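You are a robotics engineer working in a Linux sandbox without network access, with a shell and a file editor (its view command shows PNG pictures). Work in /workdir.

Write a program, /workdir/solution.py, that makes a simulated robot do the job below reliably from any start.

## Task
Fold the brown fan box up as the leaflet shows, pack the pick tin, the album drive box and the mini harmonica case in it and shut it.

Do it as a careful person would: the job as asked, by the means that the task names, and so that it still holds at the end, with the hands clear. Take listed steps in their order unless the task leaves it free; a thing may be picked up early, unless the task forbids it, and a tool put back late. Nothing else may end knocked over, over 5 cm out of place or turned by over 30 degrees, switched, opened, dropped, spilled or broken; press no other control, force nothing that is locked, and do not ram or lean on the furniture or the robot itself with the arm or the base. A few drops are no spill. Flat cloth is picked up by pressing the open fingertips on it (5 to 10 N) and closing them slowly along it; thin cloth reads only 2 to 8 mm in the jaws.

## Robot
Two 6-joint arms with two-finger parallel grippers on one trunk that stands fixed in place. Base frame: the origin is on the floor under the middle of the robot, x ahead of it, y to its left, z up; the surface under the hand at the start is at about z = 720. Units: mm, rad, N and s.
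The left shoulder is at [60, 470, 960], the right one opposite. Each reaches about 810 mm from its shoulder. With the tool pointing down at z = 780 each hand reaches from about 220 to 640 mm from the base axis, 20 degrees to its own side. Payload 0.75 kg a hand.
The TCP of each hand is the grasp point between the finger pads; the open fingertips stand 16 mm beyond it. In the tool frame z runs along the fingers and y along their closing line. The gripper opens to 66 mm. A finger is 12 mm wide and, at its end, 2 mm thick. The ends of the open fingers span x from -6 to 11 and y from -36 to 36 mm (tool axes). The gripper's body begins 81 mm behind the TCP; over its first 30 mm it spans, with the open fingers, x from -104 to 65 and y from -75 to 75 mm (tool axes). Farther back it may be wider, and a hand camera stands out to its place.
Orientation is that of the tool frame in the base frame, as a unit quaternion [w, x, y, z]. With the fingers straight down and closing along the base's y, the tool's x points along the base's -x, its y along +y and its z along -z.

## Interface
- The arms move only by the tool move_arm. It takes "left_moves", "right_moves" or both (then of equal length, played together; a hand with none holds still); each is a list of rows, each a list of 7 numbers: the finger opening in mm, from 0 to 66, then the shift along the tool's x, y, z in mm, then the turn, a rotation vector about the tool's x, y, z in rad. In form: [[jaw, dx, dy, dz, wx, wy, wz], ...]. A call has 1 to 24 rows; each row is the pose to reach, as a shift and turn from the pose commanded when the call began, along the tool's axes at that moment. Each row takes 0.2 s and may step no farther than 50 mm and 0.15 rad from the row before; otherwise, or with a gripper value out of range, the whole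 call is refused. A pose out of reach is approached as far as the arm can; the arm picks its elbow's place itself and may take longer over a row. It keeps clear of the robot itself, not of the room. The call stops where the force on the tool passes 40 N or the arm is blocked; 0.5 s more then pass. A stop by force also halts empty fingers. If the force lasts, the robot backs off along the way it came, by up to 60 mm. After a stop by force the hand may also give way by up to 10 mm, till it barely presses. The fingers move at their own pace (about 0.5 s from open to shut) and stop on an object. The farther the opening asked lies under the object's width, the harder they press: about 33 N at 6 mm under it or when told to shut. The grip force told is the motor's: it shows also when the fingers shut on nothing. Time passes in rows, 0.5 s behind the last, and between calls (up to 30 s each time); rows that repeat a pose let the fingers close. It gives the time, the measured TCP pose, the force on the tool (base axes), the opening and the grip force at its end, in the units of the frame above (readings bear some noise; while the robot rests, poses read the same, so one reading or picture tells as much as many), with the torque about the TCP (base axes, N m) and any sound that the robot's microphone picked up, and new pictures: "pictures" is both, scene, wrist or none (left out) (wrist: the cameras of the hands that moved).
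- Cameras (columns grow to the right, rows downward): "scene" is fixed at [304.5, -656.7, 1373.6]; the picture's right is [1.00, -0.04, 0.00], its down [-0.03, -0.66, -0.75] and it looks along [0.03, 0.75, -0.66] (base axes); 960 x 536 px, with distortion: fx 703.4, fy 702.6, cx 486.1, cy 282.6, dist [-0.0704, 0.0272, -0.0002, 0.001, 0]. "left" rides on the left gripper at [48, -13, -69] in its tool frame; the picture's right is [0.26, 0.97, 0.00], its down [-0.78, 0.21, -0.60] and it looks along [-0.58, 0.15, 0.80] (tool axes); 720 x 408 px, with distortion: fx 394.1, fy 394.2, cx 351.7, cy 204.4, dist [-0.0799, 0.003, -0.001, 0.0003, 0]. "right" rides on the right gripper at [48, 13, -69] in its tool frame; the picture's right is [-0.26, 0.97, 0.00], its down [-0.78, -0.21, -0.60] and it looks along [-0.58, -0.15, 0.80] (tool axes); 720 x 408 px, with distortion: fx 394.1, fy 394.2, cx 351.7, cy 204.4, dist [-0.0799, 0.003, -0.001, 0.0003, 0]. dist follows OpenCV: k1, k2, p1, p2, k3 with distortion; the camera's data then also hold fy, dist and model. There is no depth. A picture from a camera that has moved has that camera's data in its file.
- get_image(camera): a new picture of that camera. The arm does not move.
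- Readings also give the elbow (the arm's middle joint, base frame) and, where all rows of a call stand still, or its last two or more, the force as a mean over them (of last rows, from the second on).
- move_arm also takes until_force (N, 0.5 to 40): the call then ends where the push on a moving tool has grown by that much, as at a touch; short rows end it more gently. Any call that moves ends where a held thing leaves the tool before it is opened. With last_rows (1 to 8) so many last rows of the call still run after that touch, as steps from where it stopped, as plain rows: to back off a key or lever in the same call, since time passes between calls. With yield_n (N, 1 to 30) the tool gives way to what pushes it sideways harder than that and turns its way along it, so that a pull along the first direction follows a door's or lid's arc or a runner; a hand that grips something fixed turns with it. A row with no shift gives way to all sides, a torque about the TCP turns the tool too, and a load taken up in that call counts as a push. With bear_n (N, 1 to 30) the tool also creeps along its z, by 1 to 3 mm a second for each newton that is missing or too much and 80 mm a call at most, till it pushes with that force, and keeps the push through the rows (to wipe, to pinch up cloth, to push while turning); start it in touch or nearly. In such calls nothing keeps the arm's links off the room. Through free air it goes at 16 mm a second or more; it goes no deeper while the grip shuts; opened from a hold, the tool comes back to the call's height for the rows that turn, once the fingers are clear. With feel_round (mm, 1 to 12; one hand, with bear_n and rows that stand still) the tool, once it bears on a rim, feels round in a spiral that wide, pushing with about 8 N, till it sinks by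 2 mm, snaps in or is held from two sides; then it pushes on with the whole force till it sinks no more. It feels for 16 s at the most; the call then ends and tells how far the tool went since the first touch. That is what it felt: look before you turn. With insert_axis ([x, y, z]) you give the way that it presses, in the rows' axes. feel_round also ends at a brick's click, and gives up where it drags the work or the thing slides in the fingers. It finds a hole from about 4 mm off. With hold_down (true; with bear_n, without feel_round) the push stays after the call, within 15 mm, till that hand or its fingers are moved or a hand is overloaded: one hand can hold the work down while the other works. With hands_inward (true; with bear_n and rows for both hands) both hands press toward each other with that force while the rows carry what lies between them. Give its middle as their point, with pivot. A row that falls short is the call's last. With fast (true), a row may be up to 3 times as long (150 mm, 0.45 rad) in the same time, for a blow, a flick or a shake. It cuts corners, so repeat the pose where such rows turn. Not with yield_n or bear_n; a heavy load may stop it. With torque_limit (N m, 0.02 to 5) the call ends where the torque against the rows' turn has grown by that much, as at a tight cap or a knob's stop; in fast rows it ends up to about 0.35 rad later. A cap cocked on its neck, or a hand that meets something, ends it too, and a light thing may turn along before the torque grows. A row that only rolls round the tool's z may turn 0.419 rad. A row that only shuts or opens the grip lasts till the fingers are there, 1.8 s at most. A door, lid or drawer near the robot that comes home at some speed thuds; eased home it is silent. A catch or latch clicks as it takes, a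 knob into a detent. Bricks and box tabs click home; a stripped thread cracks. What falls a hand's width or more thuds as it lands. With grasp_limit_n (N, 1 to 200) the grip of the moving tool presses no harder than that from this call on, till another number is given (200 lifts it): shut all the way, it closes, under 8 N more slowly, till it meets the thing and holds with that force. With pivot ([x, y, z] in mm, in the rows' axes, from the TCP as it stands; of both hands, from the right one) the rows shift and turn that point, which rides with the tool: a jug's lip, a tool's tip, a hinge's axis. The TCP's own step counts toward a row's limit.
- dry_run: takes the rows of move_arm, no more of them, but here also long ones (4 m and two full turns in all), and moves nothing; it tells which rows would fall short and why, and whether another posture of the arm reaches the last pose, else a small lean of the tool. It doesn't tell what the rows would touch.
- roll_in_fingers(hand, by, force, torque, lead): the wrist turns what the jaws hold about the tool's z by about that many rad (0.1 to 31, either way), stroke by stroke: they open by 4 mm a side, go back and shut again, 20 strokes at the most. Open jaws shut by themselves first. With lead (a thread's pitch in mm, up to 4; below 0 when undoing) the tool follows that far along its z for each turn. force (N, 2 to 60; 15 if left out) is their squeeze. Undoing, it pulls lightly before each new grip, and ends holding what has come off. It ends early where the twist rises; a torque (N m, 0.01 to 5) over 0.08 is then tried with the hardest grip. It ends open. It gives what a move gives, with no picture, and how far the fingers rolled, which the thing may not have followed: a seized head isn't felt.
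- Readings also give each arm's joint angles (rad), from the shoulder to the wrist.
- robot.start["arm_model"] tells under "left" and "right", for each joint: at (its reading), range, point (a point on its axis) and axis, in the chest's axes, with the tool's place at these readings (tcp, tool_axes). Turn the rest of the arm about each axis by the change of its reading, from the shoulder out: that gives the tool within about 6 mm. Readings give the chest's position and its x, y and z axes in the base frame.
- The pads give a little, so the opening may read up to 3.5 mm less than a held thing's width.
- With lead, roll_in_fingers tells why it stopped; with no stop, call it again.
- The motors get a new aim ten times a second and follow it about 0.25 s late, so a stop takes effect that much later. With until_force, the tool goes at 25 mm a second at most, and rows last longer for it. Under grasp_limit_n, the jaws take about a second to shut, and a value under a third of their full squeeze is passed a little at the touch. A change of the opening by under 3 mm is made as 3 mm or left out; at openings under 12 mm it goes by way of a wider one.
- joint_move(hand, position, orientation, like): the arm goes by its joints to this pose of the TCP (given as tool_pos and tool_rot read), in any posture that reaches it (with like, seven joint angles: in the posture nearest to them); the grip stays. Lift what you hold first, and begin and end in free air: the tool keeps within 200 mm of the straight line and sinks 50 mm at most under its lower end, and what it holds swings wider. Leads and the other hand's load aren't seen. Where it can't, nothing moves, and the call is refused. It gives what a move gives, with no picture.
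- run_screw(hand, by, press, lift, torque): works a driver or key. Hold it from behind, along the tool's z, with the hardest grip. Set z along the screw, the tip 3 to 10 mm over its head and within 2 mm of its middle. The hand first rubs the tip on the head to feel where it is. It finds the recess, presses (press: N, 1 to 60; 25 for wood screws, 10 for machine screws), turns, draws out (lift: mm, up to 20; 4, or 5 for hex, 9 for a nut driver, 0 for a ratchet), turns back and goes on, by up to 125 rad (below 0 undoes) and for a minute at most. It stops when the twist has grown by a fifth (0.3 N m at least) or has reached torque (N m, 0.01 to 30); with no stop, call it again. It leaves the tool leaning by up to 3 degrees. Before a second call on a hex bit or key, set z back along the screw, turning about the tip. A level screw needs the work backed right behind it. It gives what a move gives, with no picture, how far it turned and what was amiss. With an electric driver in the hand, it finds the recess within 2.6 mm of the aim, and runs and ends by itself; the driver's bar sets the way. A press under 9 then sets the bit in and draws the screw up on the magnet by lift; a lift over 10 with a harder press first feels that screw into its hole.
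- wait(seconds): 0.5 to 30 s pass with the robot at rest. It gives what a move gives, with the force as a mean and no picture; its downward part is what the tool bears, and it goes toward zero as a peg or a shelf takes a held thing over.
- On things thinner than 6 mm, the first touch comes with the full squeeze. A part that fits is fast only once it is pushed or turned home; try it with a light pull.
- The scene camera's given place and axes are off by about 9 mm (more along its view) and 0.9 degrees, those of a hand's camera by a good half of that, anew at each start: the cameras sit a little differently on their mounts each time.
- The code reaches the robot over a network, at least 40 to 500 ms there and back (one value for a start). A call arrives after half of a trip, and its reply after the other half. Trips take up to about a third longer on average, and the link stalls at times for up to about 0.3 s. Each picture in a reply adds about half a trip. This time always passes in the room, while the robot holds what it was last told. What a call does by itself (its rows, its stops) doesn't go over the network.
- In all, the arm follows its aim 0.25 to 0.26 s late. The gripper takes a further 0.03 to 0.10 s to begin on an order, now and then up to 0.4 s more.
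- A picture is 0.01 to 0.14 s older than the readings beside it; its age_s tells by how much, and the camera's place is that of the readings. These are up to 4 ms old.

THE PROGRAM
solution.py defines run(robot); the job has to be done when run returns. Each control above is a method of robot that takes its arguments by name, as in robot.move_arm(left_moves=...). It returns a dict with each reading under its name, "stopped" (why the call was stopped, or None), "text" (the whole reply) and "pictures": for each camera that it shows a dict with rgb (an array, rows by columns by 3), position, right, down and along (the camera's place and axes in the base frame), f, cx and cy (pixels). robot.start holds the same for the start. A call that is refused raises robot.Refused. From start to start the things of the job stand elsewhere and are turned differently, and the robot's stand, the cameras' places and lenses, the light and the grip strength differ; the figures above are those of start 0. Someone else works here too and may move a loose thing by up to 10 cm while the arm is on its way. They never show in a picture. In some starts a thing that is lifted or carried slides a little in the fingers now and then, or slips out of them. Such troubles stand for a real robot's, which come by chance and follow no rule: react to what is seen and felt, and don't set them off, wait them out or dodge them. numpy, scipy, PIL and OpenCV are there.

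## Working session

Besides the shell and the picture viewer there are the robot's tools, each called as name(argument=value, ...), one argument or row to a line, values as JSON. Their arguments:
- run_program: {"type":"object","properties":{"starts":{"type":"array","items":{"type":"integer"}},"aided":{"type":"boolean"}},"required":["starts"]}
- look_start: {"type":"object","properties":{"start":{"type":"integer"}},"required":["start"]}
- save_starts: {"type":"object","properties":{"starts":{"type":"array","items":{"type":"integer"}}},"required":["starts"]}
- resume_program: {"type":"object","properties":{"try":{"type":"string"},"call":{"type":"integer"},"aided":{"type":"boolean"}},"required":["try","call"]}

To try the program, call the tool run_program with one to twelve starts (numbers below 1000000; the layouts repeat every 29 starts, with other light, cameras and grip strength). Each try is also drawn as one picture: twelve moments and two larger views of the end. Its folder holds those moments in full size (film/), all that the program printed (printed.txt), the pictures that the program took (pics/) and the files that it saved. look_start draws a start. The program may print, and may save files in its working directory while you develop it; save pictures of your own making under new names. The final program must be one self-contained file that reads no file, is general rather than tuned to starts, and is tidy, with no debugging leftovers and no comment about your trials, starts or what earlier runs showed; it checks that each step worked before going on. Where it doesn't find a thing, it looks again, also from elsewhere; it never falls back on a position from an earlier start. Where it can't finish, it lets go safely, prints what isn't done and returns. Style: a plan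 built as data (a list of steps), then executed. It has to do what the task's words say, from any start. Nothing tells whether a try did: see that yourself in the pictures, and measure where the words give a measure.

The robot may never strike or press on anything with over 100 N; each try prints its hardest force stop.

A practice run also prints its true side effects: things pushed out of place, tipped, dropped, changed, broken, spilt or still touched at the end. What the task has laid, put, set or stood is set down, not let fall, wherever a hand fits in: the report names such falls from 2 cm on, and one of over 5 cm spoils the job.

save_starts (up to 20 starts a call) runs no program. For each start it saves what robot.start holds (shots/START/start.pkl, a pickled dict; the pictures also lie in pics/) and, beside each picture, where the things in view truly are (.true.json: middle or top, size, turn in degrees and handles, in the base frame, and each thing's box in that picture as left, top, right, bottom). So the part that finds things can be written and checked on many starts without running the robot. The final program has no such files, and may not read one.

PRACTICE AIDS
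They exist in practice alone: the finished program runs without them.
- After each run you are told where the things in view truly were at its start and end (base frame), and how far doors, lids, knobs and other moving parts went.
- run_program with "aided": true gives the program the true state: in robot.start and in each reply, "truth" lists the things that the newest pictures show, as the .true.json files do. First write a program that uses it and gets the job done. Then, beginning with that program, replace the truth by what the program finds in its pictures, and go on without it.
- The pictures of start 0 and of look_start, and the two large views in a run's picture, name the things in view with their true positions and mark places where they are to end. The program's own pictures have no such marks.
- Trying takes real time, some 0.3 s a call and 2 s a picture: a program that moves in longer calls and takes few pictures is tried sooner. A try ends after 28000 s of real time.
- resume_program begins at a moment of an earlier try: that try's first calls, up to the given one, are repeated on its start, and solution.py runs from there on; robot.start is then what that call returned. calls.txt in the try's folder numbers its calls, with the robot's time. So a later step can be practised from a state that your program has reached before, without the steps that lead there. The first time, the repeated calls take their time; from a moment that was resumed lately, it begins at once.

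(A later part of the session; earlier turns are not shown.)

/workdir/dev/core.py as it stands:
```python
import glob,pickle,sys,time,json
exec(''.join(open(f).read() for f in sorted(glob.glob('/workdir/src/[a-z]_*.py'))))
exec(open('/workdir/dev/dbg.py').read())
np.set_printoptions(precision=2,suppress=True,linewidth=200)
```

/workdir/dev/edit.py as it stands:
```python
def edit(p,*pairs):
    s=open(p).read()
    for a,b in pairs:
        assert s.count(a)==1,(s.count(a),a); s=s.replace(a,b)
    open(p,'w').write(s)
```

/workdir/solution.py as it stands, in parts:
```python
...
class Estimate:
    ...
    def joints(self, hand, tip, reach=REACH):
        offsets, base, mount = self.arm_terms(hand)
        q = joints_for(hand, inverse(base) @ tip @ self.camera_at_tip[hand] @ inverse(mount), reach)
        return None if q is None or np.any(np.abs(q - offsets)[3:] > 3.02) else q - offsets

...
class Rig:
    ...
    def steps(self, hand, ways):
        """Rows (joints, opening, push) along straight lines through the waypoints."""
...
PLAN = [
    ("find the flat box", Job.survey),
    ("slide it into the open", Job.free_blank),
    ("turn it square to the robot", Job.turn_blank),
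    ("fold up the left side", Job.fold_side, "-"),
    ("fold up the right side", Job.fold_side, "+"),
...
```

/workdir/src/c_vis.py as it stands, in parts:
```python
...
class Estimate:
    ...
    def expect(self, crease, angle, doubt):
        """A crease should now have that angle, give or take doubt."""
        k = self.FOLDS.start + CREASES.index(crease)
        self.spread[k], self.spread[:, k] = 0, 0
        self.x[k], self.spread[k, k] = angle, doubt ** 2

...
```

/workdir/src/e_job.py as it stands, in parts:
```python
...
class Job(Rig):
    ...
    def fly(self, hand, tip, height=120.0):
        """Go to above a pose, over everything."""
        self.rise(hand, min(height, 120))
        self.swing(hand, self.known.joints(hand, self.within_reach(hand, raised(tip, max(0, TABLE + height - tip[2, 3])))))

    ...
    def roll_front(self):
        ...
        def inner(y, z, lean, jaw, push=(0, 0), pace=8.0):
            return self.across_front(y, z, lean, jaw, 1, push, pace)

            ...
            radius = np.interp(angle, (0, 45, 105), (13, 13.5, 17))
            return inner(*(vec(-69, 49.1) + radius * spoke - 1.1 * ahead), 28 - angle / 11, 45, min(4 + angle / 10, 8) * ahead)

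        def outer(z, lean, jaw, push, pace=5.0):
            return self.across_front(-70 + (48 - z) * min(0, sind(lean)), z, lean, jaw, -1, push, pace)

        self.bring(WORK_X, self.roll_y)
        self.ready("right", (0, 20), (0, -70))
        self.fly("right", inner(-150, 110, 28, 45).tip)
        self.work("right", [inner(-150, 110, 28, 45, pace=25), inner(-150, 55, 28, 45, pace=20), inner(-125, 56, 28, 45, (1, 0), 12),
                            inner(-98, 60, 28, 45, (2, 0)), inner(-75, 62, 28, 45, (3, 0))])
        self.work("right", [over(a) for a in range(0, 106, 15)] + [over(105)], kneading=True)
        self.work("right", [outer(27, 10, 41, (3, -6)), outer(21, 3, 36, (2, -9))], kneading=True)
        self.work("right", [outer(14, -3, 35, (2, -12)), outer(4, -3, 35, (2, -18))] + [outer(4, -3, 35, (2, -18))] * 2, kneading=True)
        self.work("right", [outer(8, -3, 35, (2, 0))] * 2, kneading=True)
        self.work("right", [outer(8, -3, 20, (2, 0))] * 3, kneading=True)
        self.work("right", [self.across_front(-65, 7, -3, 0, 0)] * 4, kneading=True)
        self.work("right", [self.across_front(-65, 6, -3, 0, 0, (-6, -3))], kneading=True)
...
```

```bash
cd /workdir/dev; python - <<'EOF'
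from edit import edit
edit('../src/e_job.py',('''        self.fly("right", inner(-150, 110, 28, 45).tip)
''','''        for crease in ("front", "top", "inner"):
            self.known.expect(crease, 70, 25)
        self.fly("right", inner(-150, 110, 28, 45).tip)
'''))
EOF
sed -n '1,/^class Estimate/p' ../src/c_vis.py; sed -n '/def obstacles/,$p' ../src/c_vis.py; (OMP_NUM_THREADS=1 timeout 500 python dry.py 1 "(0,9,13,23,26)" 2>&1 | tail -12)
```

```text
# ------------------------------------------------------------------ vision

MOUNT = {"left": pose(turn([-0.5431, -0.4181, 1.2643]), [48.3, -12.9, -69.2]),
         "right": pose(turn([-0.4483, -0.5825, 1.7589]), [48.3, 12.9, -69.2])}


class Picture:
    """A picture with its lens, and the joint readings that go with it."""

    def __init__(self, reply, camera):
        data = reply["pictures"][camera]
        self.camera, self.rgb = camera, np.asarray(data["rgb"])
        self.focal = vec(data["f"], data.get("fy", data["f"]))
        self.centre = vec(data["cx"], data["cy"])
        self.dist = np.asarray(data.get("dist", np.zeros(5)), float)
        u, _, v = np.linalg.svd(np.c_[data["right"], data["down"], data["along"]])
        self.stated = pose(u @ v, data["position"])
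        self.q = read_joints(reply, camera) if camera in HANDS else None
        self.width = reply[camera + "_width"] if camera in HANDS else None
        self.smooth = balanced(cv2.GaussianBlur(self.rgb.astype(np.float32), (0, 0), 0.7))
        self.signs = is_card(self.smooth).astype(np.float32) - is_table(self.smooth)

    def project(self, points):
        """Pixels of points in the camera's frame; those far outside the view land outside the picture."""
        z = np.maximum(points[..., 2], 1e-3)
        x, y = np.clip(points[..., 0] / z, -1.5, 1.5), np.clip(points[..., 1] / z, -1.0, 1.0)
        k1, k2, p1, p2, k3 = self.dist
        r = x * x + y * y
        return np.stack([x * k + 2 * p1 * x * y + p2 * (r + 2 * x * x),
                         y * k + p1 * (r + 2 * y * y) + 2 * p2 * x * y], -1) * self.focal + self.centre

    def sample(self, uv, image=None):
        uv = uv.astype(np.float32)
        return cv2.remap(self.smooth if image is None else image, uv[..., 0], uv[..., 1], cv2.INTER_LINEAR,
                         borderMode=cv2.BORDER_CONSTANT, borderValue=(np.nan,) * 4)

    def covered(self, poses):
        """A mask of what the panels cover, given their poses in the camera's frame."""
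        mask = np.zeros(self.signs.shape, np.float32)
        for T, slab in zip(poses, SLABS):
            corners = apply(T, slab)
            uv = self.project(np.r_[corners, (corners + np.roll(corners, 2, 0)) / 2])
            cv2.fillConvexPoly(mask, cv2.convexHull(np.round(uv * 8).astype(np.int32)), 1.0, shift=3)
        return mask

    def silhouette(self, poses, wanted):
        """The wanted panels' edge samples on the box's silhouette: panels, points, pixels and outward normals."""
        R = poses[EDGE_PANEL, :3, :3]
        under, outward = placed(poses, EDGE_PANEL, EDGE_POINT), np.einsum("nij,nj->ni", R, EDGE_NORMAL)
        uv, n = self.normals(under, np.cross(outward, R[:, :, 2]), outward)
        over = self.project(under + R[:, :, 2] * CARD)
        top = (((over - uv) * n).sum(1) > 0)[:, None]
        uv = np.where(top, over, uv)
        free = (self.sample(uv[:, None] + n[:, None] * vec(2.5, 6)[:, None], self.covered(poses)) < 0.5).all(1)
        free &= wanted[EDGE_PANEL]
        return EDGE_PANEL[free], (EDGE_POINT + top * EZ * CARD)[free], uv[free], n[free]

    def dashes(self, lines, period):
        """How strongly the flutes show along the best of these lines, whose points are 1 mm apart."""
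        red = np.nan_to_num(self.sample(self.project(lines))[..., 0])
        wave = np.exp(2j * np.pi * np.arange(red.shape[1]) / period)
        level = cv2.blur(red, (round(period), 1))
        return (np.abs(((red - level) / np.maximum(level, 50)) @ wave) ** 2).max() / len(wave)

    def normals(self, points, along, outward):
        """Pixels of edge points and the edges' outward normals there; all given in the camera's frame."""
        uv = self.project(points)
        t = self.project(points + along * 0.5) - uv
        n = np.c_[t[:, 1], -t[:, 0]] / (np.linalg.norm(t, axis=1)[:, None] + 1e-9)
        return uv, n * np.sign(((self.project(points + outward * 0.5) - uv) * n).sum(1))[:, None]

    def find_edges(self, uv, n, span, score):
        """The best edge within span pixels along each normal. score rates the colour profiles:
        it is given a function that tells the colours so many pixels outside the candidate."""
        margin = 18
        s = np.arange(-2 * span - margin, 2 * span + margin + 1) * 0.5
        profile = self.sample(uv[:, None] + n[:, None] * s[None, :, None])
        index = np.arange(margin, len(s) - margin)
        strength, valid = score(lambda px: profile[:, index + int(2 * px)])
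        strength = np.nan_to_num(strength)
        rating = np.where(valid, strength, 0) * (1 - 0.3 * (s[index] / span) ** 2)
        best, rows = rating.argmax(1), np.arange(len(uv))
        found = (rating[rows, best] > 10) & (best > 0) & (best < len(index) - 1)
        best = np.clip(best, 1, len(index) - 2)
        a, b, c = (strength[rows, best + k] for k in (-1, 0, 1))
        fine = np.clip(0.5 * (a - c) / np.minimum(a - 2 * b + c, -1e-6), -1, 1)
        return found, uv + n * (s[index][best] + 0.5 * fine)[:, None]


def redness(rgb):
    return np.log((rgb[..., 0] + 4) / (rgb[..., 1] + 4))


def yellowness(rgb):
    return np.log((rgb[..., 1] + 4) / (rgb[..., 2] + 4))


def balanced(rgb):
    """A picture without its camera's colour cast, going by the green of the table."""
    green = rgb[(yellowness(rgb) - redness(rgb) > 0.18) & (redness(rgb) < -0.03) & (yellowness(rgb) > 0) & (rgb[..., 1] > 50)]
    if len(green) < 3000:
        return rgb
    table = np.median(green, 0)
    return rgb * np.exp(np.clip([-0.17 - redness(table), 0, yellowness(table) - 0.15], -0.12, 0.12)).astype(np.float32)


def is_card(rgb):
    return (redness(rgb) > 0.08) & (rgb[..., 0] > 50) & (np.abs(yellowness(rgb) - 0.3) < 0.2)


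def is_table(rgb):
    return (redness(rgb) < -0.08) & (rgb[..., 1] > 36) & (yellowness(rgb) > 0)


def is_yellow(rgb):
    return (rgb[..., 0] > 70) & (redness(rgb) > 0) & (yellowness(rgb) > 0.48)


def is_white(rgb, least):
    return (rgb.min(-1) > least) & (yellowness(rgb) < 0.17) & (np.abs(redness(rgb) - 0.02) < 0.1)


def is_blue(rgb):
    return (rgb[..., 2] > 55) & (yellowness(rgb) < -0.13) & (redness(rgb) < -0.06)


ITEMS = {"pick tin": (60, 42, 17), "album drive box": (75, 36, 18), "mini harmonica case": (80, 30, 21)}  # yellow, white, blue
Item = namedtuple("Item", "pose length width height")


def card_to_table(at):
    inside = np.any([is_card(at(-px)) for px in (2, 4, 6)], 0)
    outside = np.any([is_table(at(px)) for px in (2, 4, 6)], 0)
    return 100 * (redness(at(-1)) - redness(at(1))), inside & outside


def finger_to_card(at):
    return at(1)[..., 0] - at(-1)[..., 0], is_card(at(3)) & (at(-3)[..., 0] < 0.55 * at(3)[..., 0])


def robust_fit(residuals, x, information, centre, scale, steps=3):
    """Gauss-Newton steps on Cauchy-weighted residuals with a Gaussian prior. Gives x and its information."""
    delta = 1e-3 / np.sqrt(np.diag(information))
    r = residuals(x)
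    J = np.array([(residuals(x + d * e) - r) / d for d, e in zip(delta, np.eye(len(x)))]).T
    start, base = x, r
    for _ in range(steps * 3):
        r = base + J @ (x - start)
        w = 0.25 / (scale ** 2 + r ** 2)
        total = information + (J.T * w) @ J
        x = x - np.linalg.solve(total, J.T @ (w * r) + information @ (x - centre))
    return x, total


def finger_outline(width):
    """Points on the fingers' outlines near their tips, with the edges' directions and outward sides."""
    points, along, outward = [], [], []
    for s in (-1, 1):
        near, far = vec(10.5, s * width / 2, 16), vec(0.7, s * width / 2, 16)
        edges = [(far, near - far, EZ, np.linspace(0.15, 0.85, 12)),
                 (far, vec(-0.18, 0, -1), -EX, np.linspace(2, 26, 12)),
                 (near + (0, s * 1.45, 0), vec(0.23, s * 0.29, -1), vec(1, s, 0), np.linspace(3, 22, 10))]
        for origin, direction, side, steps in edges:
            points += [origin + direction * u for u in steps]
            along += [unit(direction)] * len(steps)
            outward += [side] * len(steps)
    return np.array(points), np.array(along), np.array(outward)


def fit_fingers(pictures):
    """The pose of a hand's camera in the frame of its fingertips, from pictures of the fingers over card."""
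    hand = pictures[0].camera
    x, information = np.zeros(6), np.diag(1 / vec(0.012, 0.012, 0.012, 5, 5, 5) ** 2)

    def to_camera(x):
        return inverse(MOUNT[hand] @ nudge(x))

    for span in (70, 50, 30, 16, 8, 4, 3):
        T, seen = to_camera(x), []
        for picture in pictures:
            points, along, outward = finger_outline(picture.width)
            uv, n = picture.normals(apply(T, points), along @ T[:3, :3].T, outward @ T[:3, :3].T)
            found, edge = picture.find_edges(uv, n, span, finger_to_card)
            seen.append((points[found], edge[found], n[found]))
        points, edge, n = (np.concatenate(part) for part in zip(*seen))
        if len(points) < 40:
            return None

        def residuals(x):
            return ((pictures[0].project(apply(to_camera(x), points)) - edge) * n).sum(1)

        x, _ = robust_fit(residuals, x, information, 0, span / 5)
    if np.median(np.abs(residuals(x))) > 1.2:
        return None
    return pose(p=-TIP) @ MOUNT[hand] @ nudge(x)


class Estimate:
    def obstacles(self, pictures):
        """Points that cover all but the free table and the flat blank."""
        xs, ys = np.arange(210, 680, 3.0), np.arange(-450, 660, 3.0)
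        grid = np.stack(np.broadcast_arrays(xs[:, None], ys[None], TABLE), -1)
        blank = inland(apply(inverse(self.box()), grid)) > -3
        views = [self.top_view(picture, xs, ys) for picture in pictures]
        taken = (~np.any([is_table(view) | is_card(view) & blank for view in views], 0)).astype(np.uint8)
        return grid[taken & cv2.dilate(cv2.erode(taken, np.ones((11, 11))), np.ones((19, 19))) > 0]

    def footprints(self, picture, white):
        """The rectangles (corners x, y) on which bright or coloured things stand, each with the share that every
        item's colour has of it. A footprint is what an outline covers at the height of both its foot and its top."""
        camera, rgb = self.camera(picture)[:3, 3], picture.smooth
        xs, ys = camera[0] + np.arange(-280.0, 280), camera[1] + np.arange(-280.0, 280)
        layers = np.dstack([is_yellow(rgb), is_white(rgb, white), is_blue(rgb)]).astype(np.float32)
        solid = cv2.morphologyEx(cv2.morphologyEx(layers.max(2), cv2.MORPH_OPEN, np.ones((2, 2))), cv2.MORPH_CLOSE, np.ones((7, 7)))
        foot, top = (self.top_view(picture, xs, ys, z, solid) > 0.5 for z in (8, 22))
        colours = np.nan_to_num(self.top_view(picture, xs, ys, 22, layers))
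        for outline in cv2.findContours((foot & top).astype(np.uint8), cv2.RETR_EXTERNAL, cv2.CHAIN_APPROX_SIMPLE)[0]:
            if 700 < cv2.contourArea(cv2.convexHull(outline)) < 4500:
                corners = cv2.boxPoints(cv2.minAreaRect(outline))
                inside = cv2.fillPoly(np.zeros(top.shape, np.uint8), [np.round(corners).astype(np.int32)], 1) > 0
                yield corners[:, ::-1] + (xs[0], ys[0]), colours[inside].mean(0)

    def find_items(self, picture):
        """The items that lie in full view, flat or on their sides."""
        found = []
        for white in (90, 135, 190):
            for corners, shares in self.footprints(picture, white):
                short, long = sorted((corners[1] - corners[0], corners[2] - corners[1]), key=np.linalg.norm)
                T = pose(rot_z(np.arctan2(long[1], long[0]) % np.pi), (*corners.mean(0), TABLE + 4))
                for share, (name, (length, *across)) in zip(shares, ITEMS.items()):
                    for (width, height), rarity in ((across, 0), (across[::-1], 1)):
                        misfit = abs(np.linalg.norm(long) + 1 - length) / 5 + abs(np.linalg.norm(short) + 1 - width) / 3
                        if misfit < 3.2 and share > 0.04 and share + 0.4 * shares[1] > 0.25:
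                            found.append((misfit + rarity - 3 * share, name, Item(T, length, width, height)))
        items = {}
        for _, name, item in sorted(found, key=lambda each: each[0]):
            if name not in items and all(np.linalg.norm((item.pose - other.pose)[:3, 3]) > 15 for other in items.values()):
                items[name] = item
        return items


def find_blank(pictures):
    """A first estimate. The blank's outline is much the same end for end, so both ways round are tried."""
    box = Estimate(Estimate().search(pictures, 225, 180)).box()
    trials = [Estimate((*B[:2, 3], yaw_of(B))) for B in (box, box @ about(BLANK_MIDDLE, EZ, 180))]
    counts = [known.find(pictures, 45, 20) for known in trials]
    if max(counts) < 2:
        raise Failed("the flat box is not to be seen")
    return trials[np.argmax(counts)]
```

```bash
cd /workdir/dev; cat dry.py | head -50; cat > build.py <<'EOF'
import glob,re,py_compile
doc='''"""Folds a flat mailer box up with two arms, packs three items into it and shuts it.

The cameras keep an estimate of the box's place and folds and of how the arms truly sit. One hand holds the card
down while the other works a crease; pushes are fed forward through a model of the soft joints. PLAN lists the steps.
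"""
'''
s=doc+'\n\n\n'.join(open(f).read().strip('\n') for f in sorted(glob.glob('/workdir/src/[a-z]_*.py')))+'\n'
open('/workdir/solution.py','w').write(s); py_compile.compile('/workdir/solution.py',doraise=True)
import ast,collections
names=collections.Counter(re.findall(r'[A-Za-z_]\w*',s))
for n in ast.walk(ast.parse(s)):
    if isinstance(n,(ast.FunctionDef,ast.ClassDef)) and names[n.name]<2: print('unused',n.name)
    if isinstance(n,ast.Name) and isinstance(n.ctx,ast.Store) and names[n.id]<2: print('unused',n.id)
print(len(s.split('\n')),'lines; longest',max(map(len,s.split('\n'))))
EOF
python build.py; grep -n "print\|open(" ../solution.py
```

```text
from core import *
import multiprocessing,os
class Fake:
    Refused=KeyError
    def __init__(s):
        s.start={h+'_joint angles':np.insert(PARK,2,0) for h in HANDS}; s.g=None; s.w=8
    def rep(s,**k):
        return dict({h+'_joint angles':np.insert(a.q,2,0) for h,a in s.g.arms.items()},stopped=None,text='',heard='click',**{h+'_width':s.w for h in HANDS})
    move_arm=joint_move=rep
def layout(s):
    T={}
    for f in glob.glob(f'/workdir/shots/{s}/**/*.true.json',recursive=True):
        d=json.load(open(f)); d=d if isinstance(d,list) else d.get('things',d)
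        for x in d: T[x['name']]=x
    return T
def test(a):
    s,seed=a; rng=np.random.default_rng(seed*100+s); T=layout(s); t=T['album drive box']; c=vec(*t['centre']); y=np.radians(t['yaw'])
    P=np.array([c[:2]+rot_z(y)[:2,:2]@(a,b) for a in(-50,50) for b in np.linspace(-110,110,45)]); low=P[(P[:,0]>250)&(P[:,0]<480),1].max()
    r=Fake(); g=Job(r); r.g=g; high=T['folded tour t-shirt']['centre'][1]+795 if 'folded tour t-shirt' in T else min(low+540,455); K=g.known
    if seed:
        for h in HANDS: K.x[K.ARM[h]][:6]=rng.normal(size=6)*vec(0.012,0.015,0.015,0.04,0.03,0.03)
    OB=np.array([(400,low,720),(370,high,720),(590,(low+high)/2,720)],float)
    b=T['brown fan box']; K.x[:3]=*b['centre'][:2],np.radians(b['yaw'])
    g.plan_places(OB)
    if seed: K.x[:2]+=rng.normal(size=2)*15; K.x[2]+=rng.normal()*0.15
    def look(hand,spot,distance=170,cameras='',**st):
        if OTHER[hand] not in g.held: g.park(OTHER[hand])
        tip=g.viewpoint(hand,apply(K.box(),(*spot,0)),distance,**st)
        if tip is None: notes.add('noview '+name)
        else: g.fly(hand,tip,tip[2,3]-TABLE)
    def check(hand,spot,crease,hoped,least,**st): look(hand,spot,**st); K.expect(crease,hoped,2)
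    br=Job.bring
    def bring(x,y,locked=False):
        br(g,x,y,locked)
        if seed and x is not None and not g.held: K.x[0]=x+rng.uniform(-8,8); K.x[1]=y+rng.uniform(-8,8)
    def pack(n):
        g.bring(WORK_X,g.pack_y,True)
        if n not in T: return
        t=T[n]; it=Item(pose(rot_z(np.radians(t['yaw'])%np.pi),(*t['centre'][:2],724)),*ITEMS[n]); r.w=it.width
        g.fly('right',raised(g.grip(it),85)); g.take(it,(43,-1,-45)[list(ITEMS).index(n)],CARD); r.w=8
    sl=g.slide; cnt=[]
    def slide(**p):
        if name.startswith('turn it'): cnt.append(len(p))
        sl(**p)
    g.slide=slide
    g.contents=lambda:{}; g.overview=lambda:[]; K.find=lambda *a:5; K.obstacles=lambda p:OB
    g.look,g.check,g.bring,g.calibrate=look,check,bring,lambda h:None; stat={}; notes=set()
    cf=Arm.command_for
    def spyc(a,q,push):
        P=apply(chain(a.name,q)[0],BODY+TIP); gap=P[P[:,2]<845,0].min(initial=999)-180
unused run
1707 lines; longest 153
620:    def footprints(self, picture, white):
622:        item's colour has of it. A footprint is what an outline covers at the height of both its foot and its top."""
639:            for corners, shares in self.footprints(picture, white):
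1692:            print(f"Could not {what}: {reason}.")
1704:            print("Not done: " + "; ".join(what for what, *_ in PLAN[index:]) + ".")
1706:    print("The box is folded, packed and shut.")
```

```bash
cd /workdir/dev; sed -n '50,80p' dry.py; time (OMP_NUM_THREADS=1 timeout 550 python dry.py 2 2>&1 | tail -30)
```

```text
        P=apply(chain(a.name,q)[0],BODY+TIP); gap=P[P[:,2]<845,0].min(initial=999)-180
        if gap<2: stat[name]=(round(gap),(inverse(K.box())@K.tip(a.name,q))[:3,3].round().tolist(),round(K.x[0]))
        if abs(q[3])>2 and os.environ.get('Q'): stat[name+'Q']=(a.name[0],round(q[3],1),round(q[4],2))
        return cf(a,q,push)
    Arm.command_for=spyc; out=''
    for name,f,*args in PLAN[1:]:
        try: pack(*args) if f is Job.pack else f(g,*args)
        except Failed as e:
            out+=f' [{name}: {e} {[x.name for x in traceback.extract_tb(e.__traceback__)][1:]}]'; g.held.clear()
            if 'turn it' in name: K.x[:3]=392,g.flat_y,0
    Arm.command_for=cf
    if len(cnt)>5: out+=str(cnt)
    return f'{s}/{seed} low {low:.0f}{out} {stat or ""} {notes or ""}' if out or stat or notes else None
if __name__=='__main__':
    jobs=[(s,k) for s in (eval(sys.argv[2]) if len(sys.argv)>2 else range(29)) for k in range(int(sys.argv[1]))]
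    with multiprocessing.Pool(2) as p: print(*filter(None,p.map(test,jobs)),sep='\n')
27/1 low -93 {'pack the pick tin': (1, [-75.0, -143.0, 38.0], 351)} 
real	1m1.342s
user	1m25.720s
sys	0m0.168s
```

```bash
cd /workdir; cp -r src keep/src_101; python dev/build.py; cp solution.py keep/solution_101.py
```

```text
unused run
1707 lines; longest 153
```

run_program(
  starts=[1000,1001,1002,1003,1004,1005,1006,1007,1008,1009,1010,1011],
)

```text
start 1000: the program ran to its end; ended at 804 s after 418 calls; force stops 1, the hardest at 40 N; side effects: none; picture: runs/101_start1000/film.png
truly, at the start (base frame, mm): brown fan box middle [344.0, 209.0, 721.0], turned -178.0 degrees; pick tin middle [326.0, -153.0, 732.0], turned -94.0 degrees; brown fan box inside top [344.0, 208.0, 723.0], turned -178.0 degrees; album drive box middle [400.0, -153.0, 733.0], turned -90.0 degrees; mini harmonica case middle [470.0, -153.0, 734.0], turned -86.0 degrees; brown fan box lid flap middle [352.0, -55.0, 721.0], turned to 0.0 degrees (shut 90.0, open 0.0); merchandise tray middle [398.0, -153.0, 725.0], turned -90.0 degrees; brown fan box back wall middle [346.0, 116.0, 721.0], turned to -0.0 degrees (shut 90.0, open 0.0); brown fan box lid middle [349.0, 28.0, 721.0], turned to -0.0 degrees (shut 90.0, open 0.0); brown fan box right back ear middle [236.0, 113.0, 721.0], turned to 0.0 degrees (shut 90.0, open 0.0); brown fan box right side middle [233.0, 206.0, 721.0], turned to 0.0 degrees (shut 90.0, open 0.0); brown fan box right lid wing middle [249.0, 22.0, 721.0], turned to 0.0 degrees (shut 90.0, open 0.0); folded tour t-shirt middle [431.0, -341.0, 772.0], turned -90.0 degrees; brown fan box left lid wing middle [449.0, 28.0, 721.0], turned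 to 0.0 degrees (shut 90.0, open 0.0); brown fan box left back ear middle [457.0, 120.0, 721.0], turned to 0.0 degrees (shut 90.0, open 0.0); brown fan box front wall middle [341.0, 303.0, 721.0], turned to -0.0 degrees (shut 90.0, open 0.0)
truly, at the end (base frame, mm): brown fan box middle [356.0, -28.0, 721.0], turned 2.0 degrees; pick tin middle [396.0, -22.0, 731.0], turned -88.0 degrees; brown fan box inside top [355.0, -26.0, 723.0], turned 2.0 degrees; album drive box middle [354.0, -20.0, 732.0], turned -83.0 degrees; folded tour t-shirt middle [431.0, -341.0, 772.0], turned -90.0 degrees; folded tour t-shirt middle [427.0, -339.0, 751.0], turned -89.0 degrees; tour t-shirt middle [370.0, 562.0, 757.0], its own corners (two of the hem, then the upper outer ends) [[360.0, 478.0, 722.0], [343.0, 570.0, 722.0], [471.0, 579.0, 721.0], [295.0, 505.0, 721.0]], the middle of its top edge [439.0, 650.0, 727.0], 17% lying open; folded tour t-shirt middle [427.0, -345.0, 730.0], turned -91.0 degrees; merchandise tray middle [398.0, -155.0, 725.0], turned -90.0 degrees; brown fan box wall top middle [358.0, -94.0, 770.0], turned to 89.5 degrees (shut 90.0, open 0.0); brown fan box front wall middle [358.0, -97.0, 746.0], turned to 89.4 degrees (shut 90.0, open 0.0)
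truly, parts that move: brown fan box lid flap turns from 90 (shut) to 0 (open) degrees: 0 at the start, 0 to 132.3 on the way, 86.6 at the end; brown fan box back wall turns from 90 (shut) to 0 (open) degrees: -0 at the start, -0.9 to 90.5 on the way, 87.5 at the end; brown fan box lid turns from 90 (shut) to 0 (open) degrees: -0 at the start, -0.2 to 93.1 on the way, 93.1 at the end; brown fan box right back ear turns from 90 (shut) to 0 (open) degrees: 0 at the start, -78.8 to 151.5 on the way, 89.4 at the end; brown fan box right side turns from 90 (shut) to 0 (open) degrees: 0 at the start, 0 to 161 on the way, 89.3 at the end; brown fan box right lid wing turns from 90 (shut) to 0 (open) degrees: 0 at the start, 0 to 172 on the way, 102.7 at the end; brown fan box left lid wing turns from 90 (shut) to 0 (open) degrees: 0 at the start, 0 to 172 on the way, 102.6 at the end; brown fan box left back ear turns from 90 (shut) to 0 (open) degrees: 0 at the start, -78.9 to 160.5 on the way, 89.4 at the end
Could not bend the inner wall up off the table: the arm was stopped: stopped in row 5 (right hand): the force on the tool passed its limit at 40 N (the readings are from after the stop); the commanded pose is now the measured one.
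The box is folded, packed and shut.

start 1001: the program ran to its end; ended at 750 s after 399 calls; force stops 0; side effects: none; picture: runs/101_start1001/film.png
truly, at the start (base frame, mm): brown fan box middle [394.0, 245.0, 721.0], turned -38.0 degrees; pick tin middle [294.0, -181.0, 732.0], turned -101.0 degrees; brown fan box inside top [395.0, 246.0, 723.0], turned -38.0 degrees; album drive box middle [368.0, -189.0, 733.0], turned -96.0 degrees; mini harmonica case middle [437.0, -197.0, 734.0], turned -92.0 degrees; brown fan box front wall middle [336.0, 172.0, 721.0], turned to -0.0 degrees (shut 90.0, open 0.0); brown fan box wall top middle [319.0, 150.0, 721.0], turned to -0.0 degrees (shut 90.0, open 0.0); brown fan box inner wall middle [303.0, 129.0, 721.0], turned to 0.0 degrees (shut 90.0, open 0.0); brown fan box right front ear middle [422.0, 102.0, 721.0], turned to -0.0 degrees (shut 90.0, open 0.0); brown fan box right side middle [481.0, 176.0, 721.0], turned to 0.0 degrees (shut 90.0, open 0.0); brown fan box left front ear middle [249.0, 239.0, 721.0], turned to -0.0 degrees (shut 90.0, open 0.0); brown fan box left side middle [308.0, 314.0, 721.0], turned to 0.0 degrees (shut 90.0, open 0.0); brown fan box back wall middle [452.0, 318.0, 721.0], turned to -0.0 degrees (shut 90.0, open 0.0); brown fan box right back ear middle [539.0, 249.0, 721.0], turned to 0.0 degrees (shut 90.0, open 0.0); merchandise tray middle [366.0, -189.0, 725.0], turned -97.0 degrees; brown fan box left back ear middle [366.0, 386.0, 721.0], turned to 0.0 degrees (shut 90.0, open 0.0)
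truly, at the end (base frame, mm): brown fan box middle [351.0, -25.0, 721.0], turned 1.0 degrees; folded tour t-shirt middle [381.0, -391.0, 772.0], turned -90.0 degrees; folded tour t-shirt middle [377.0, -389.0, 751.0], turned -89.0 degrees; tour t-shirt middle [320.0, 512.0, 757.0], its own corners (two of the hem, then the upper outer ends) [[310.0, 428.0, 722.0], [293.0, 520.0, 722.0], [421.0, 529.0, 721.0], [245.0, 455.0, 721.0]], the middle of its top edge [389.0, 600.0, 727.0], 17% lying open; folded tour t-shirt middle [377.0, -395.0, 730.0], turned -91.0 degrees; merchandise tray middle [366.0, -189.0, 725.0], turned -97.0 degrees; brown fan box wall top middle [352.0, -91.0, 770.0], turned to 86.7 degrees (shut 90.0, open 0.0)
truly, parts that move: brown fan box front wall turns from 90 (shut) to 0 (open) degrees: -0 at the start, -0.1 to 90.5 on the way, 89.5 at the end; brown fan box wall top turns from 90 (shut) to 0 (open) degrees: -0 at the start, -0.8 to 98.4 on the way, 86.7 at the end; brown fan box inner wall turns from 90 (shut) to 0 (open) degrees: 0 at the start, 0 to 109.8 on the way, 93.8 at the end; brown fan box right front ear turns from 90 (shut) to 0 (open) degrees: -0 at the start, -78.4 to 162.1 on the way, 89.6 at the end; brown fan box right side turns from 90 (shut) to 0 (open) degrees: 0 at the start, 0 to 160.8 on the way, 90.9 at the end; brown fan box left front ear turns from 90 (shut) to 0 (open) degrees: -0 at the start, -78.8 to 166 on the way, 89.6 at the end; brown fan box left side turns from 90 (shut) to 0 (open) degrees: 0 at the start, 0 to 160.9 on the way, 89.2 at the end; brown fan box back wall turns from 90 (shut) to 0 (open) degrees: -0 at the start, -1.1 to 90.5 on the way, 87.4 at the end
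The box is folded, packed and shut.

start 1002: the program ran to its end; ended at 324 s after 128 calls; force stops 0; side effects: ts shirt was pushed out of place; picture: runs/101_start1002/film.png
truly, at the start (base frame, mm): brown fan box middle [373.0, 98.0, 722.0], turned 33.0 degrees; pick tin middle [320.0, -311.0, 732.0], turned -91.0 degrees; brown fan box inside top [372.0, 100.0, 723.0], turned 33.0 degrees; album drive box middle [394.0, -307.0, 733.0], turned -87.0 degrees; mini harmonica case middle [464.0, -304.0, 734.0], turned -83.0 degrees; brown fan box left side middle [280.0, 38.0, 722.0], turned to 0.0 degrees (shut 90.0, open 0.0); brown fan box front wall middle [423.0, 20.0, 722.0], turned to -0.0 degrees (shut 90.0, open 0.0); brown fan box left front ear middle [332.0, -41.0, 722.0], turned to 0.0 degrees (shut 90.0, open 0.0); brown fan box wall top middle [438.0, -3.0, 722.0], turned to 0.0 degrees (shut 90.0, open 0.0); brown fan box inner wall middle [453.0, -26.0, 722.0], turned to 0.0 degrees (shut 90.0, open 0.0); brown fan box back wall middle [322.0, 177.0, 722.0], turned to 0.5 degrees (shut 90.0, open 0.0); folded tour t-shirt middle [431.0, -491.0, 772.0], turned -90.0 degrees; brown fan box left back ear middle [230.0, 116.0, 722.0], turned to -0.0 degrees (shut 90.0, open 0.0); merchandise tray middle [392.0, -307.0, 725.0], turned -87.0 degrees; brown fan box right side middle [466.0, 158.0, 722.0], turned to -0.0 degrees (shut 90.0, open 0.0); brown fan box right front ear middle [517.0, 79.0, 722.0], turned to -0.0 degrees (shut 90.0, open 0.0)
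truly, at the end (base frame, mm): brown fan box middle [371.0, 132.0, 722.0], turned 24.0 degrees; brown fan box inside top [370.0, 134.0, 723.0], turned 24.0 degrees; album drive box middle [394.0, -307.0, 733.0], turned -87.0 degrees; mini harmonica case middle [464.0, -304.0, 734.0], turned -83.0 degrees; folded tour t-shirt middle [431.0, -491.0, 772.0], turned -90.0 degrees; tour t-shirt middle [363.0, 450.0, 746.0], its own corners (two of the hem, then the upper outer ends) [[390.0, 320.0, 722.0], [353.0, 431.0, 723.0], [474.0, 434.0, 721.0], [296.0, 401.0, 723.0]], the middle of its top edge [445.0, 517.0, 724.0], 19% lying open; folded tour t-shirt middle [427.0, -489.0, 751.0], turned -89.0 degrees; brown fan box right lid wing middle [386.0, 341.0, 726.0], turned to 1.4 degrees (shut 90.0, open 0.0); brown fan box lid flap middle [262.0, 373.0, 729.0], turned to 0.9 degrees (shut 90.0, open 0.0); merchandise tray middle [392.0, -307.0, 725.0], turned -87.0 degrees; brown fan box lid middle [296.0, 297.0, 726.0], turned to 1.0 degrees (shut 90.0, open 0.0); brown fan box right back ear middle [434.0, 262.0, 722.0], turned to 0.4 degrees (shut 90.0, open 0.0); brown fan box back wall middle [333.0, 217.0, 723.0], turned to 1.1 degrees (shut 90.0, open 0.0); brown fan box left lid wing middle [204.0, 259.0, 726.0], turned to -0.0 degrees (shut 90.0, open 0.0); brown fan box right side middle [472.0, 178.0, 722.0], turned to 0.2 degrees (shut 90.0, open 0.0); brown fan box left back ear middle [232.0, 171.0, 722.0], turned to 0.1 degrees (shut 90.0, open 0.0)
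truly, parts that move: brown fan box left side turns from 90 (shut) to 0 (open) degrees: 0 at the start, 0 to 0.9 on the way, 0.8 at the end; brown fan box front wall turns from 90 (shut) to 0 (open) degrees: -0 at the start, -0 to 0.2 on the way, 0.2 at the end; brown fan box left front ear turns from 90 (shut) to 0 (open) degrees: 0 at the start, 0 to 0.1 on the way, 0.1 at the end; brown fan box wall top turns from 90 (shut) to 0 (open) degrees: 0 at the start, 0 to 0 on the way, -0 at the end; brown fan box inner wall turns from 90 (shut) to 0 (open) degrees: 0 at the start, 0 to 0 on the way, -0 at the end; brown fan box back wall turns from 90 (shut) to 0 (open) degrees: 0.5 at the start, 0.5 to 7.2 on the way, 1.1 at the end; brown fan box left back ear turns from 90 (shut) to 0 (open) degrees: -0 at the start, -0 to 0.1 on the way, 0.1 at the end; brown fan box right side turns from 90 (shut) to 0 (open) degrees: -0 at the start, -0 to 0.2 on the way, 0.2 at the end
Could not slide it into the open: the cloth is caught fast on the blank.
Could not slide it into the open: the cloth is caught fast on the blank.
Could not slide it into the open: the cloth is caught fast on the blank.
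Could not slide it into the open: the cloth is caught fast on the blank.
Could not slide it into the open: the cloth is caught fast on the blank.
Could not slide it into the open: the cloth is caught fast on the blank.
Not done: slide it into the open; turn it square to the robot; fold up the left side; fold up the right side; turn in the left back ear; turn in the right back ear; turn in the left front ear; turn in the right front ear; bend the inner wall up off the table; raise the front wall; roll it over the ears; lock its tabs; fold the right wing; fold the left wing; fold the flap; raise the back wall; pack the pick tin; pack the album drive box; pack the mini harmonica case; shut the lid; press it home; bring the hands clear.

start 1003: the program ran to its end; ended at 874 s after 422 calls; force stops 0; side effects: none; picture: runs/101_start1003/film.png
truly, at the start (base frame, mm): brown fan box middle [441.0, 89.0, 722.0], turned 8.0 degrees; pick tin middle [438.0, -224.0, 732.0], turned 85.0 degrees; brown fan box inside top [441.0, 90.0, 723.0], turned 8.0 degrees; album drive box middle [364.0, -223.0, 733.0], turned 89.0 degrees; mini harmonica case middle [294.0, -222.0, 734.0], turned 94.0 degrees; folded tour t-shirt middle [431.0, -441.0, 772.0], turned -90.0 degrees; folded tour t-shirt middle [427.0, -439.0, 751.0], turned -89.0 degrees; folded tour t-shirt middle [427.0, -445.0, 730.0], turned -91.0 degrees; merchandise tray middle [366.0, -223.0, 725.0], turned 89.0 degrees; brown fan box left side middle [332.0, 72.0, 722.0], turned to 0.0 degrees (shut 90.0, open 0.0); brown fan box left back ear middle [318.0, 164.0, 721.0], turned to 0.0 degrees (shut 90.0, open 0.0); brown fan box left front ear middle [346.0, -21.0, 722.0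], turned to -0.0 degrees (shut 90.0, open 0.0); brown fan box back wall middle [428.0, 181.0, 722.0], turned to 0.2 degrees (shut 90.0, open 0.0); brown fan box front wall middle [455.0, -4.0, 722.0], turned to -0.0 degrees (shut 90.0, open 0.0); brown fan box wall top middle [459.0, -31.0, 722.0], turned to -0.0 degrees (shut 90.0, open 0.0); brown fan box left lid wing middle [315.0, 256.0, 722.0], turned to -0.0 degrees (shut 90.0, open 0.0)
truly, at the end (base frame, mm): brown fan box middle [356.0, -36.0, 721.0], turned 4.0 degrees; folded tour t-shirt middle [431.0, -441.0, 772.0], turned -90.0 degrees; tour t-shirt middle [366.0, 482.0, 748.0], its own corners (two of the hem, then the upper outer ends) [[356.0, 378.0, 722.0], [348.0, 484.0, 722.0], [475.0, 484.0, 721.0], [296.0, 415.0, 721.0]], the middle of its top edge [440.0, 565.0, 725.0], 18% lying open; folded tour t-shirt middle [427.0, -439.0, 751.0], turned -89.0 degrees; folded tour t-shirt middle [427.0, -445.0, 730.0], turned -91.0 degrees; merchandise tray middle [366.0, -223.0, 725.0], turned 89.0 degrees; brown fan box wall top middle [361.0, -101.0, 770.0], turned to 86.0 degrees (shut 90.0, open 0.0); brown fan box front wall middle [361.0, -105.0, 746.0], turned to 89.4 degrees (shut 90.0, open 0.0); brown fan box inner wall middle [361.0, -98.0, 746.0], turned to 93.2 degrees (shut 90.0, open 0.0); brown fan box lid flap middle [360.0, -93.0, 751.0], turned to 87.2 degrees (shut 90.0, open 0.0)
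truly, parts that move: brown fan box left side turns from 90 (shut) to 0 (open) degrees: 0 at the start, 0 to 161.1 on the way, 89.7 at the end; brown fan box left back ear turns from 90 (shut) to 0 (open) degrees: 0 at the start, -78.9 to 164.8 on the way, 89.4 at the end; brown fan box left front ear turns from 90 (shut) to 0 (open) degrees: -0 at the start, -78.9 to 164.6 on the way, 89.6 at the end; brown fan box back wall turns from 90 (shut) to 0 (open) degrees: 0.2 at the start, -1.2 to 90.6 on the way, 87.4 at the end; brown fan box front wall turns from 90 (shut) to 0 (open) degrees: -0 at the start, -0.1 to 90.5 on the way, 89.4 at the end; brown fan box wall top turns from 90 (shut) to 0 (open) degrees: -0 at the start, -0.1 to 99 on the way, 86 at the end; brown fan box left lid wing turns from 90 (shut) to 0 (open) degrees: -0 at the start, -0 to 172 on the way, 102.8 at the end; brown fan box lid flap turns from 90 (shut) to 0 (open) degrees: 0 at the start, -0.2 to 130.9 on the way, 87.2 at the end
Could not shut the lid: the lid has sprung open.
The box is folded, packed and shut.

start 1004: the program ran to its end; ended at 912 s after 459 calls; force stops 0; side effects: none; picture: runs/101_start1004/film.png
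truly, at the start (base frame, mm): brown fan box middle [325.0, 246.0, 721.0], turned -171.0 degrees; pick tin middle [324.0, -153.0, 732.0], turned -93.0 degrees; brown fan box inside top [325.0, 244.0, 723.0], turned -171.0 degrees; album drive box middle [398.0, -152.0, 733.0], turned -89.0 degrees; mini harmonica case middle [468.0, -150.0, 734.0], turned -85.0 degrees; merchandise tray middle [396.0, -152.0, 725.0], turned -89.0 degrees; brown fan box lid flap middle [368.0, -16.0, 721.0], turned to 0.0 degrees (shut 90.0, open 0.0); brown fan box left side middle [434.0, 264.0, 721.0], turned to 0.0 degrees (shut 90.0, open 0.0); brown fan box left back ear middle [449.0, 172.0, 721.0], turned to 0.0 degrees (shut 90.0, open 0.0); brown fan box back wall middle [340.0, 154.0, 721.0], turned to -0.0 degrees (shut 90.0, open 0.0); brown fan box right lid wing middle [256.0, 48.0, 721.0], turned to 0.0 degrees (shut 90.0, open 0.0); brown fan box lid middle [354.0, 67.0, 721.0], turned to -0.0 degrees (shut 90.0, open 0.0); brown fan box left front ear middle [419.0, 357.0, 721.0], turned to -0.0 degrees (shut 90.0, open 0.0); brown fan box front wall middle [310.0, 338.0, 721.0], turned to -0.0 degrees (shut 90.0, open 0.0); brown fan box wall top middle [305.0, 365.0, 721.0], turned to -0.0 degrees (shut 90.0, open 0.0); folded tour t-shirt middle [431.0, -341.0, 772.0], turned -90.0 degrees
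truly, at the end (base frame, mm): brown fan box middle [349.0, -27.0, 721.0], turned 1.0 degrees; brown fan box inside top [349.0, -25.0, 723.0], turned 1.0 degrees; folded tour t-shirt middle [431.0, -341.0, 772.0], turned -90.0 degrees; folded tour t-shirt middle [427.0, -339.0, 751.0], turned -89.0 degrees; tour t-shirt middle [370.0, 562.0, 757.0], its own corners (two of the hem, then the upper outer ends) [[360.0, 478.0, 722.0], [343.0, 570.0, 722.0], [471.0, 579.0, 721.0], [295.0, 505.0, 721.0]], the middle of its top edge [439.0, 650.0, 727.0], 17% lying open; folded tour t-shirt middle [427.0, -345.0, 730.0], turned -91.0 degrees; merchandise tray middle [396.0, -152.0, 725.0], turned -89.0 degrees; brown fan box wall top middle [350.0, -93.0, 770.0], turned to 85.4 degrees (shut 90.0, open 0.0); brown fan box front wall middle [350.0, -96.0, 746.0], turned to 89.4 degrees (shut 90.0, open 0.0); brown fan box inner wall middle [350.0, -89.0, 746.0], turned to 93.7 degrees (shut 90.0, open 0.0)
truly, parts that move: brown fan box lid flap turns from 90 (shut) to 0 (open) degrees: 0 at the start, 0 to 130.5 on the way, 85.5 at the end; brown fan box left side turns from 90 (shut) to 0 (open) degrees: 0 at the start, 0 to 161.1 on the way, 89.5 at the end; brown fan box left back ear turns from 90 (shut) to 0 (open) degrees: 0 at the start, -78.9 to 151.4 on the way, 89.4 at the end; brown fan box back wall turns from 90 (shut) to 0 (open) degrees: -0 at the start, -1.6 to 90.5 on the way, 87.5 at the end; brown fan box right lid wing turns from 90 (shut) to 0 (open) degrees: 0 at the start, -0.1 to 172 on the way, 103 at the end; brown fan box lid turns from 90 (shut) to 0 (open) degrees: -0 at the start, -0.5 to 94.2 on the way, 94.2 at the end; brown fan box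 left front ear turns from 90 (shut) to 0 (open) degrees: -0 at the start, -78.9 to 162.8 on the way, 89.6 at the end; brown fan box front wall turns from 90 (shut) to 0 (open) degrees: -0 at the start, -0.1 to 90.5 on the way, 89.4 at the end
The box is folded, packed and shut.

start 1005: the program ran to its end; ended at 908 s after 461 calls; force stops 1, the hardest at 40 N; side effects: none; picture: runs/101_start1005/film.png
truly, at the start (base frame, mm): brown fan box middle [353.0, 208.0, 721.0], turned 175.0 degrees; pick tin middle [326.0, -153.0, 732.0], turned -94.0 degrees; brown fan box inside top [352.0, 206.0, 723.0], turned 175.0 degrees; album drive box middle [400.0, -153.0, 733.0], turned -90.0 degrees; mini harmonica case middle [470.0, -153.0, 734.0], turned -86.0 degrees; brown fan box front wall middle [360.0, 301.0, 721.0], turned to -0.0 degrees (shut 90.0, open 0.0); brown fan box back wall middle [345.0, 115.0, 721.0], turned to -0.0 degrees (shut 90.0, open 0.0); brown fan box right side middle [242.0, 217.0, 721.0], turned to 0.0 degrees (shut 90.0, open 0.0); brown fan box wall top middle [362.0, 328.0, 721.0], turned to -0.0 degrees (shut 90.0, open 0.0); brown fan box left side middle [463.0, 198.0, 721.0], turned to 0.0 degrees (shut 90.0, open 0.0); brown fan box right front ear middle [250.0, 311.0, 721.0], turned to -0.0 degrees (shut 90.0, open 0.0); brown fan box inner wall middle [365.0, 355.0, 721.0], turned to 0.0 degrees (shut 90.0, open 0.0); brown fan box left front ear middle [471.0, 293.0, 721.0], turned to -0.0 degrees (shut 90.0, open 0.0); brown fan box right back ear middle [235.0, 124.0, 721.0], turned to 0.0 degrees (shut 90.0, open 0.0); brown fan box left back ear middle [455.0, 106.0, 721.0], turned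 to 0.0 degrees (shut 90.0, open 0.0); brown fan box lid flap middle [331.0, -56.0, 721.0], turned to 0.0 degrees (shut 90.0, open 0.0)
truly, at the end (base frame, mm): brown fan box middle [352.0, -17.0, 721.0], turned 0.0 degrees; pick tin middle [392.0, -14.0, 731.0], turned -90.0 degrees; brown fan box inside top [352.0, -16.0, 723.0], turned 0.0 degrees; album drive box middle [350.0, -10.0, 732.0], turned -86.0 degrees; folded tour t-shirt middle [431.0, -341.0, 772.0], turned -90.0 degrees; folded tour t-shirt middle [427.0, -339.0, 751.0], turned -89.0 degrees; tour t-shirt middle [370.0, 562.0, 757.0], its own corners (two of the hem, then the upper outer ends) [[360.0, 478.0, 722.0], [343.0, 570.0, 722.0], [471.0, 579.0, 721.0], [295.0, 505.0, 721.0]], the middle of its top edge [439.0, 650.0, 727.0], 17% lying open; folded tour t-shirt middle [427.0, -345.0, 730.0], turned -91.0 degrees; merchandise tray middle [398.0, -153.0, 725.0], turned -90.0 degrees; brown fan box wall top middle [351.0, -83.0, 770.0], turned to 88.6 degrees (shut 90.0, open 0.0)
truly, parts that move: brown fan box front wall turns from 90 (shut) to 0 (open) degrees: -0 at the start, -0.2 to 90.5 on the way, 89.4 at the end; brown fan box back wall turns from 90 (shut) to 0 (open) degrees: -0 at the start, -0.8 to 90.5 on the way, 87.5 at the end; brown fan box right side turns from 90 (shut) to 0 (open) degrees: 0 at the start, 0 to 160.7 on the way, 90.6 at the end; brown fan box wall top turns from 90 (shut) to 0 (open) degrees: -0 at the start, -0.8 to 98.2 on the way, 88.6 at the end; brown fan box left side turns from 90 (shut) to 0 (open) degrees: 0 at the start, 0 to 161 on the way, 89.4 at the end; brown fan box right front ear turns from 90 (shut) to 0 (open) degrees: -0 at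 the start, -78.2 to 156.4 on the way, 89.6 at the end; brown fan box inner wall turns from 90 (shut) to 0 (open) degrees: 0 at the start, 0 to 109 on the way, 90.9 at the end; brown fan box left front ear turns from 90 (shut) to 0 (open) degrees: -0 at the start, -78.9 to 164.5 on the way, 89.6 at the end
Could not turn it square to the robot: the arm was stopped: out of reach.
Could not fold up the left side: the arm was stopped: stopped in row 6 (left hand): the force on the tool passed its limit at 40 N (the readings are from after the stop); the commanded pose is now the measured one.
The box is folded, packed and shut.

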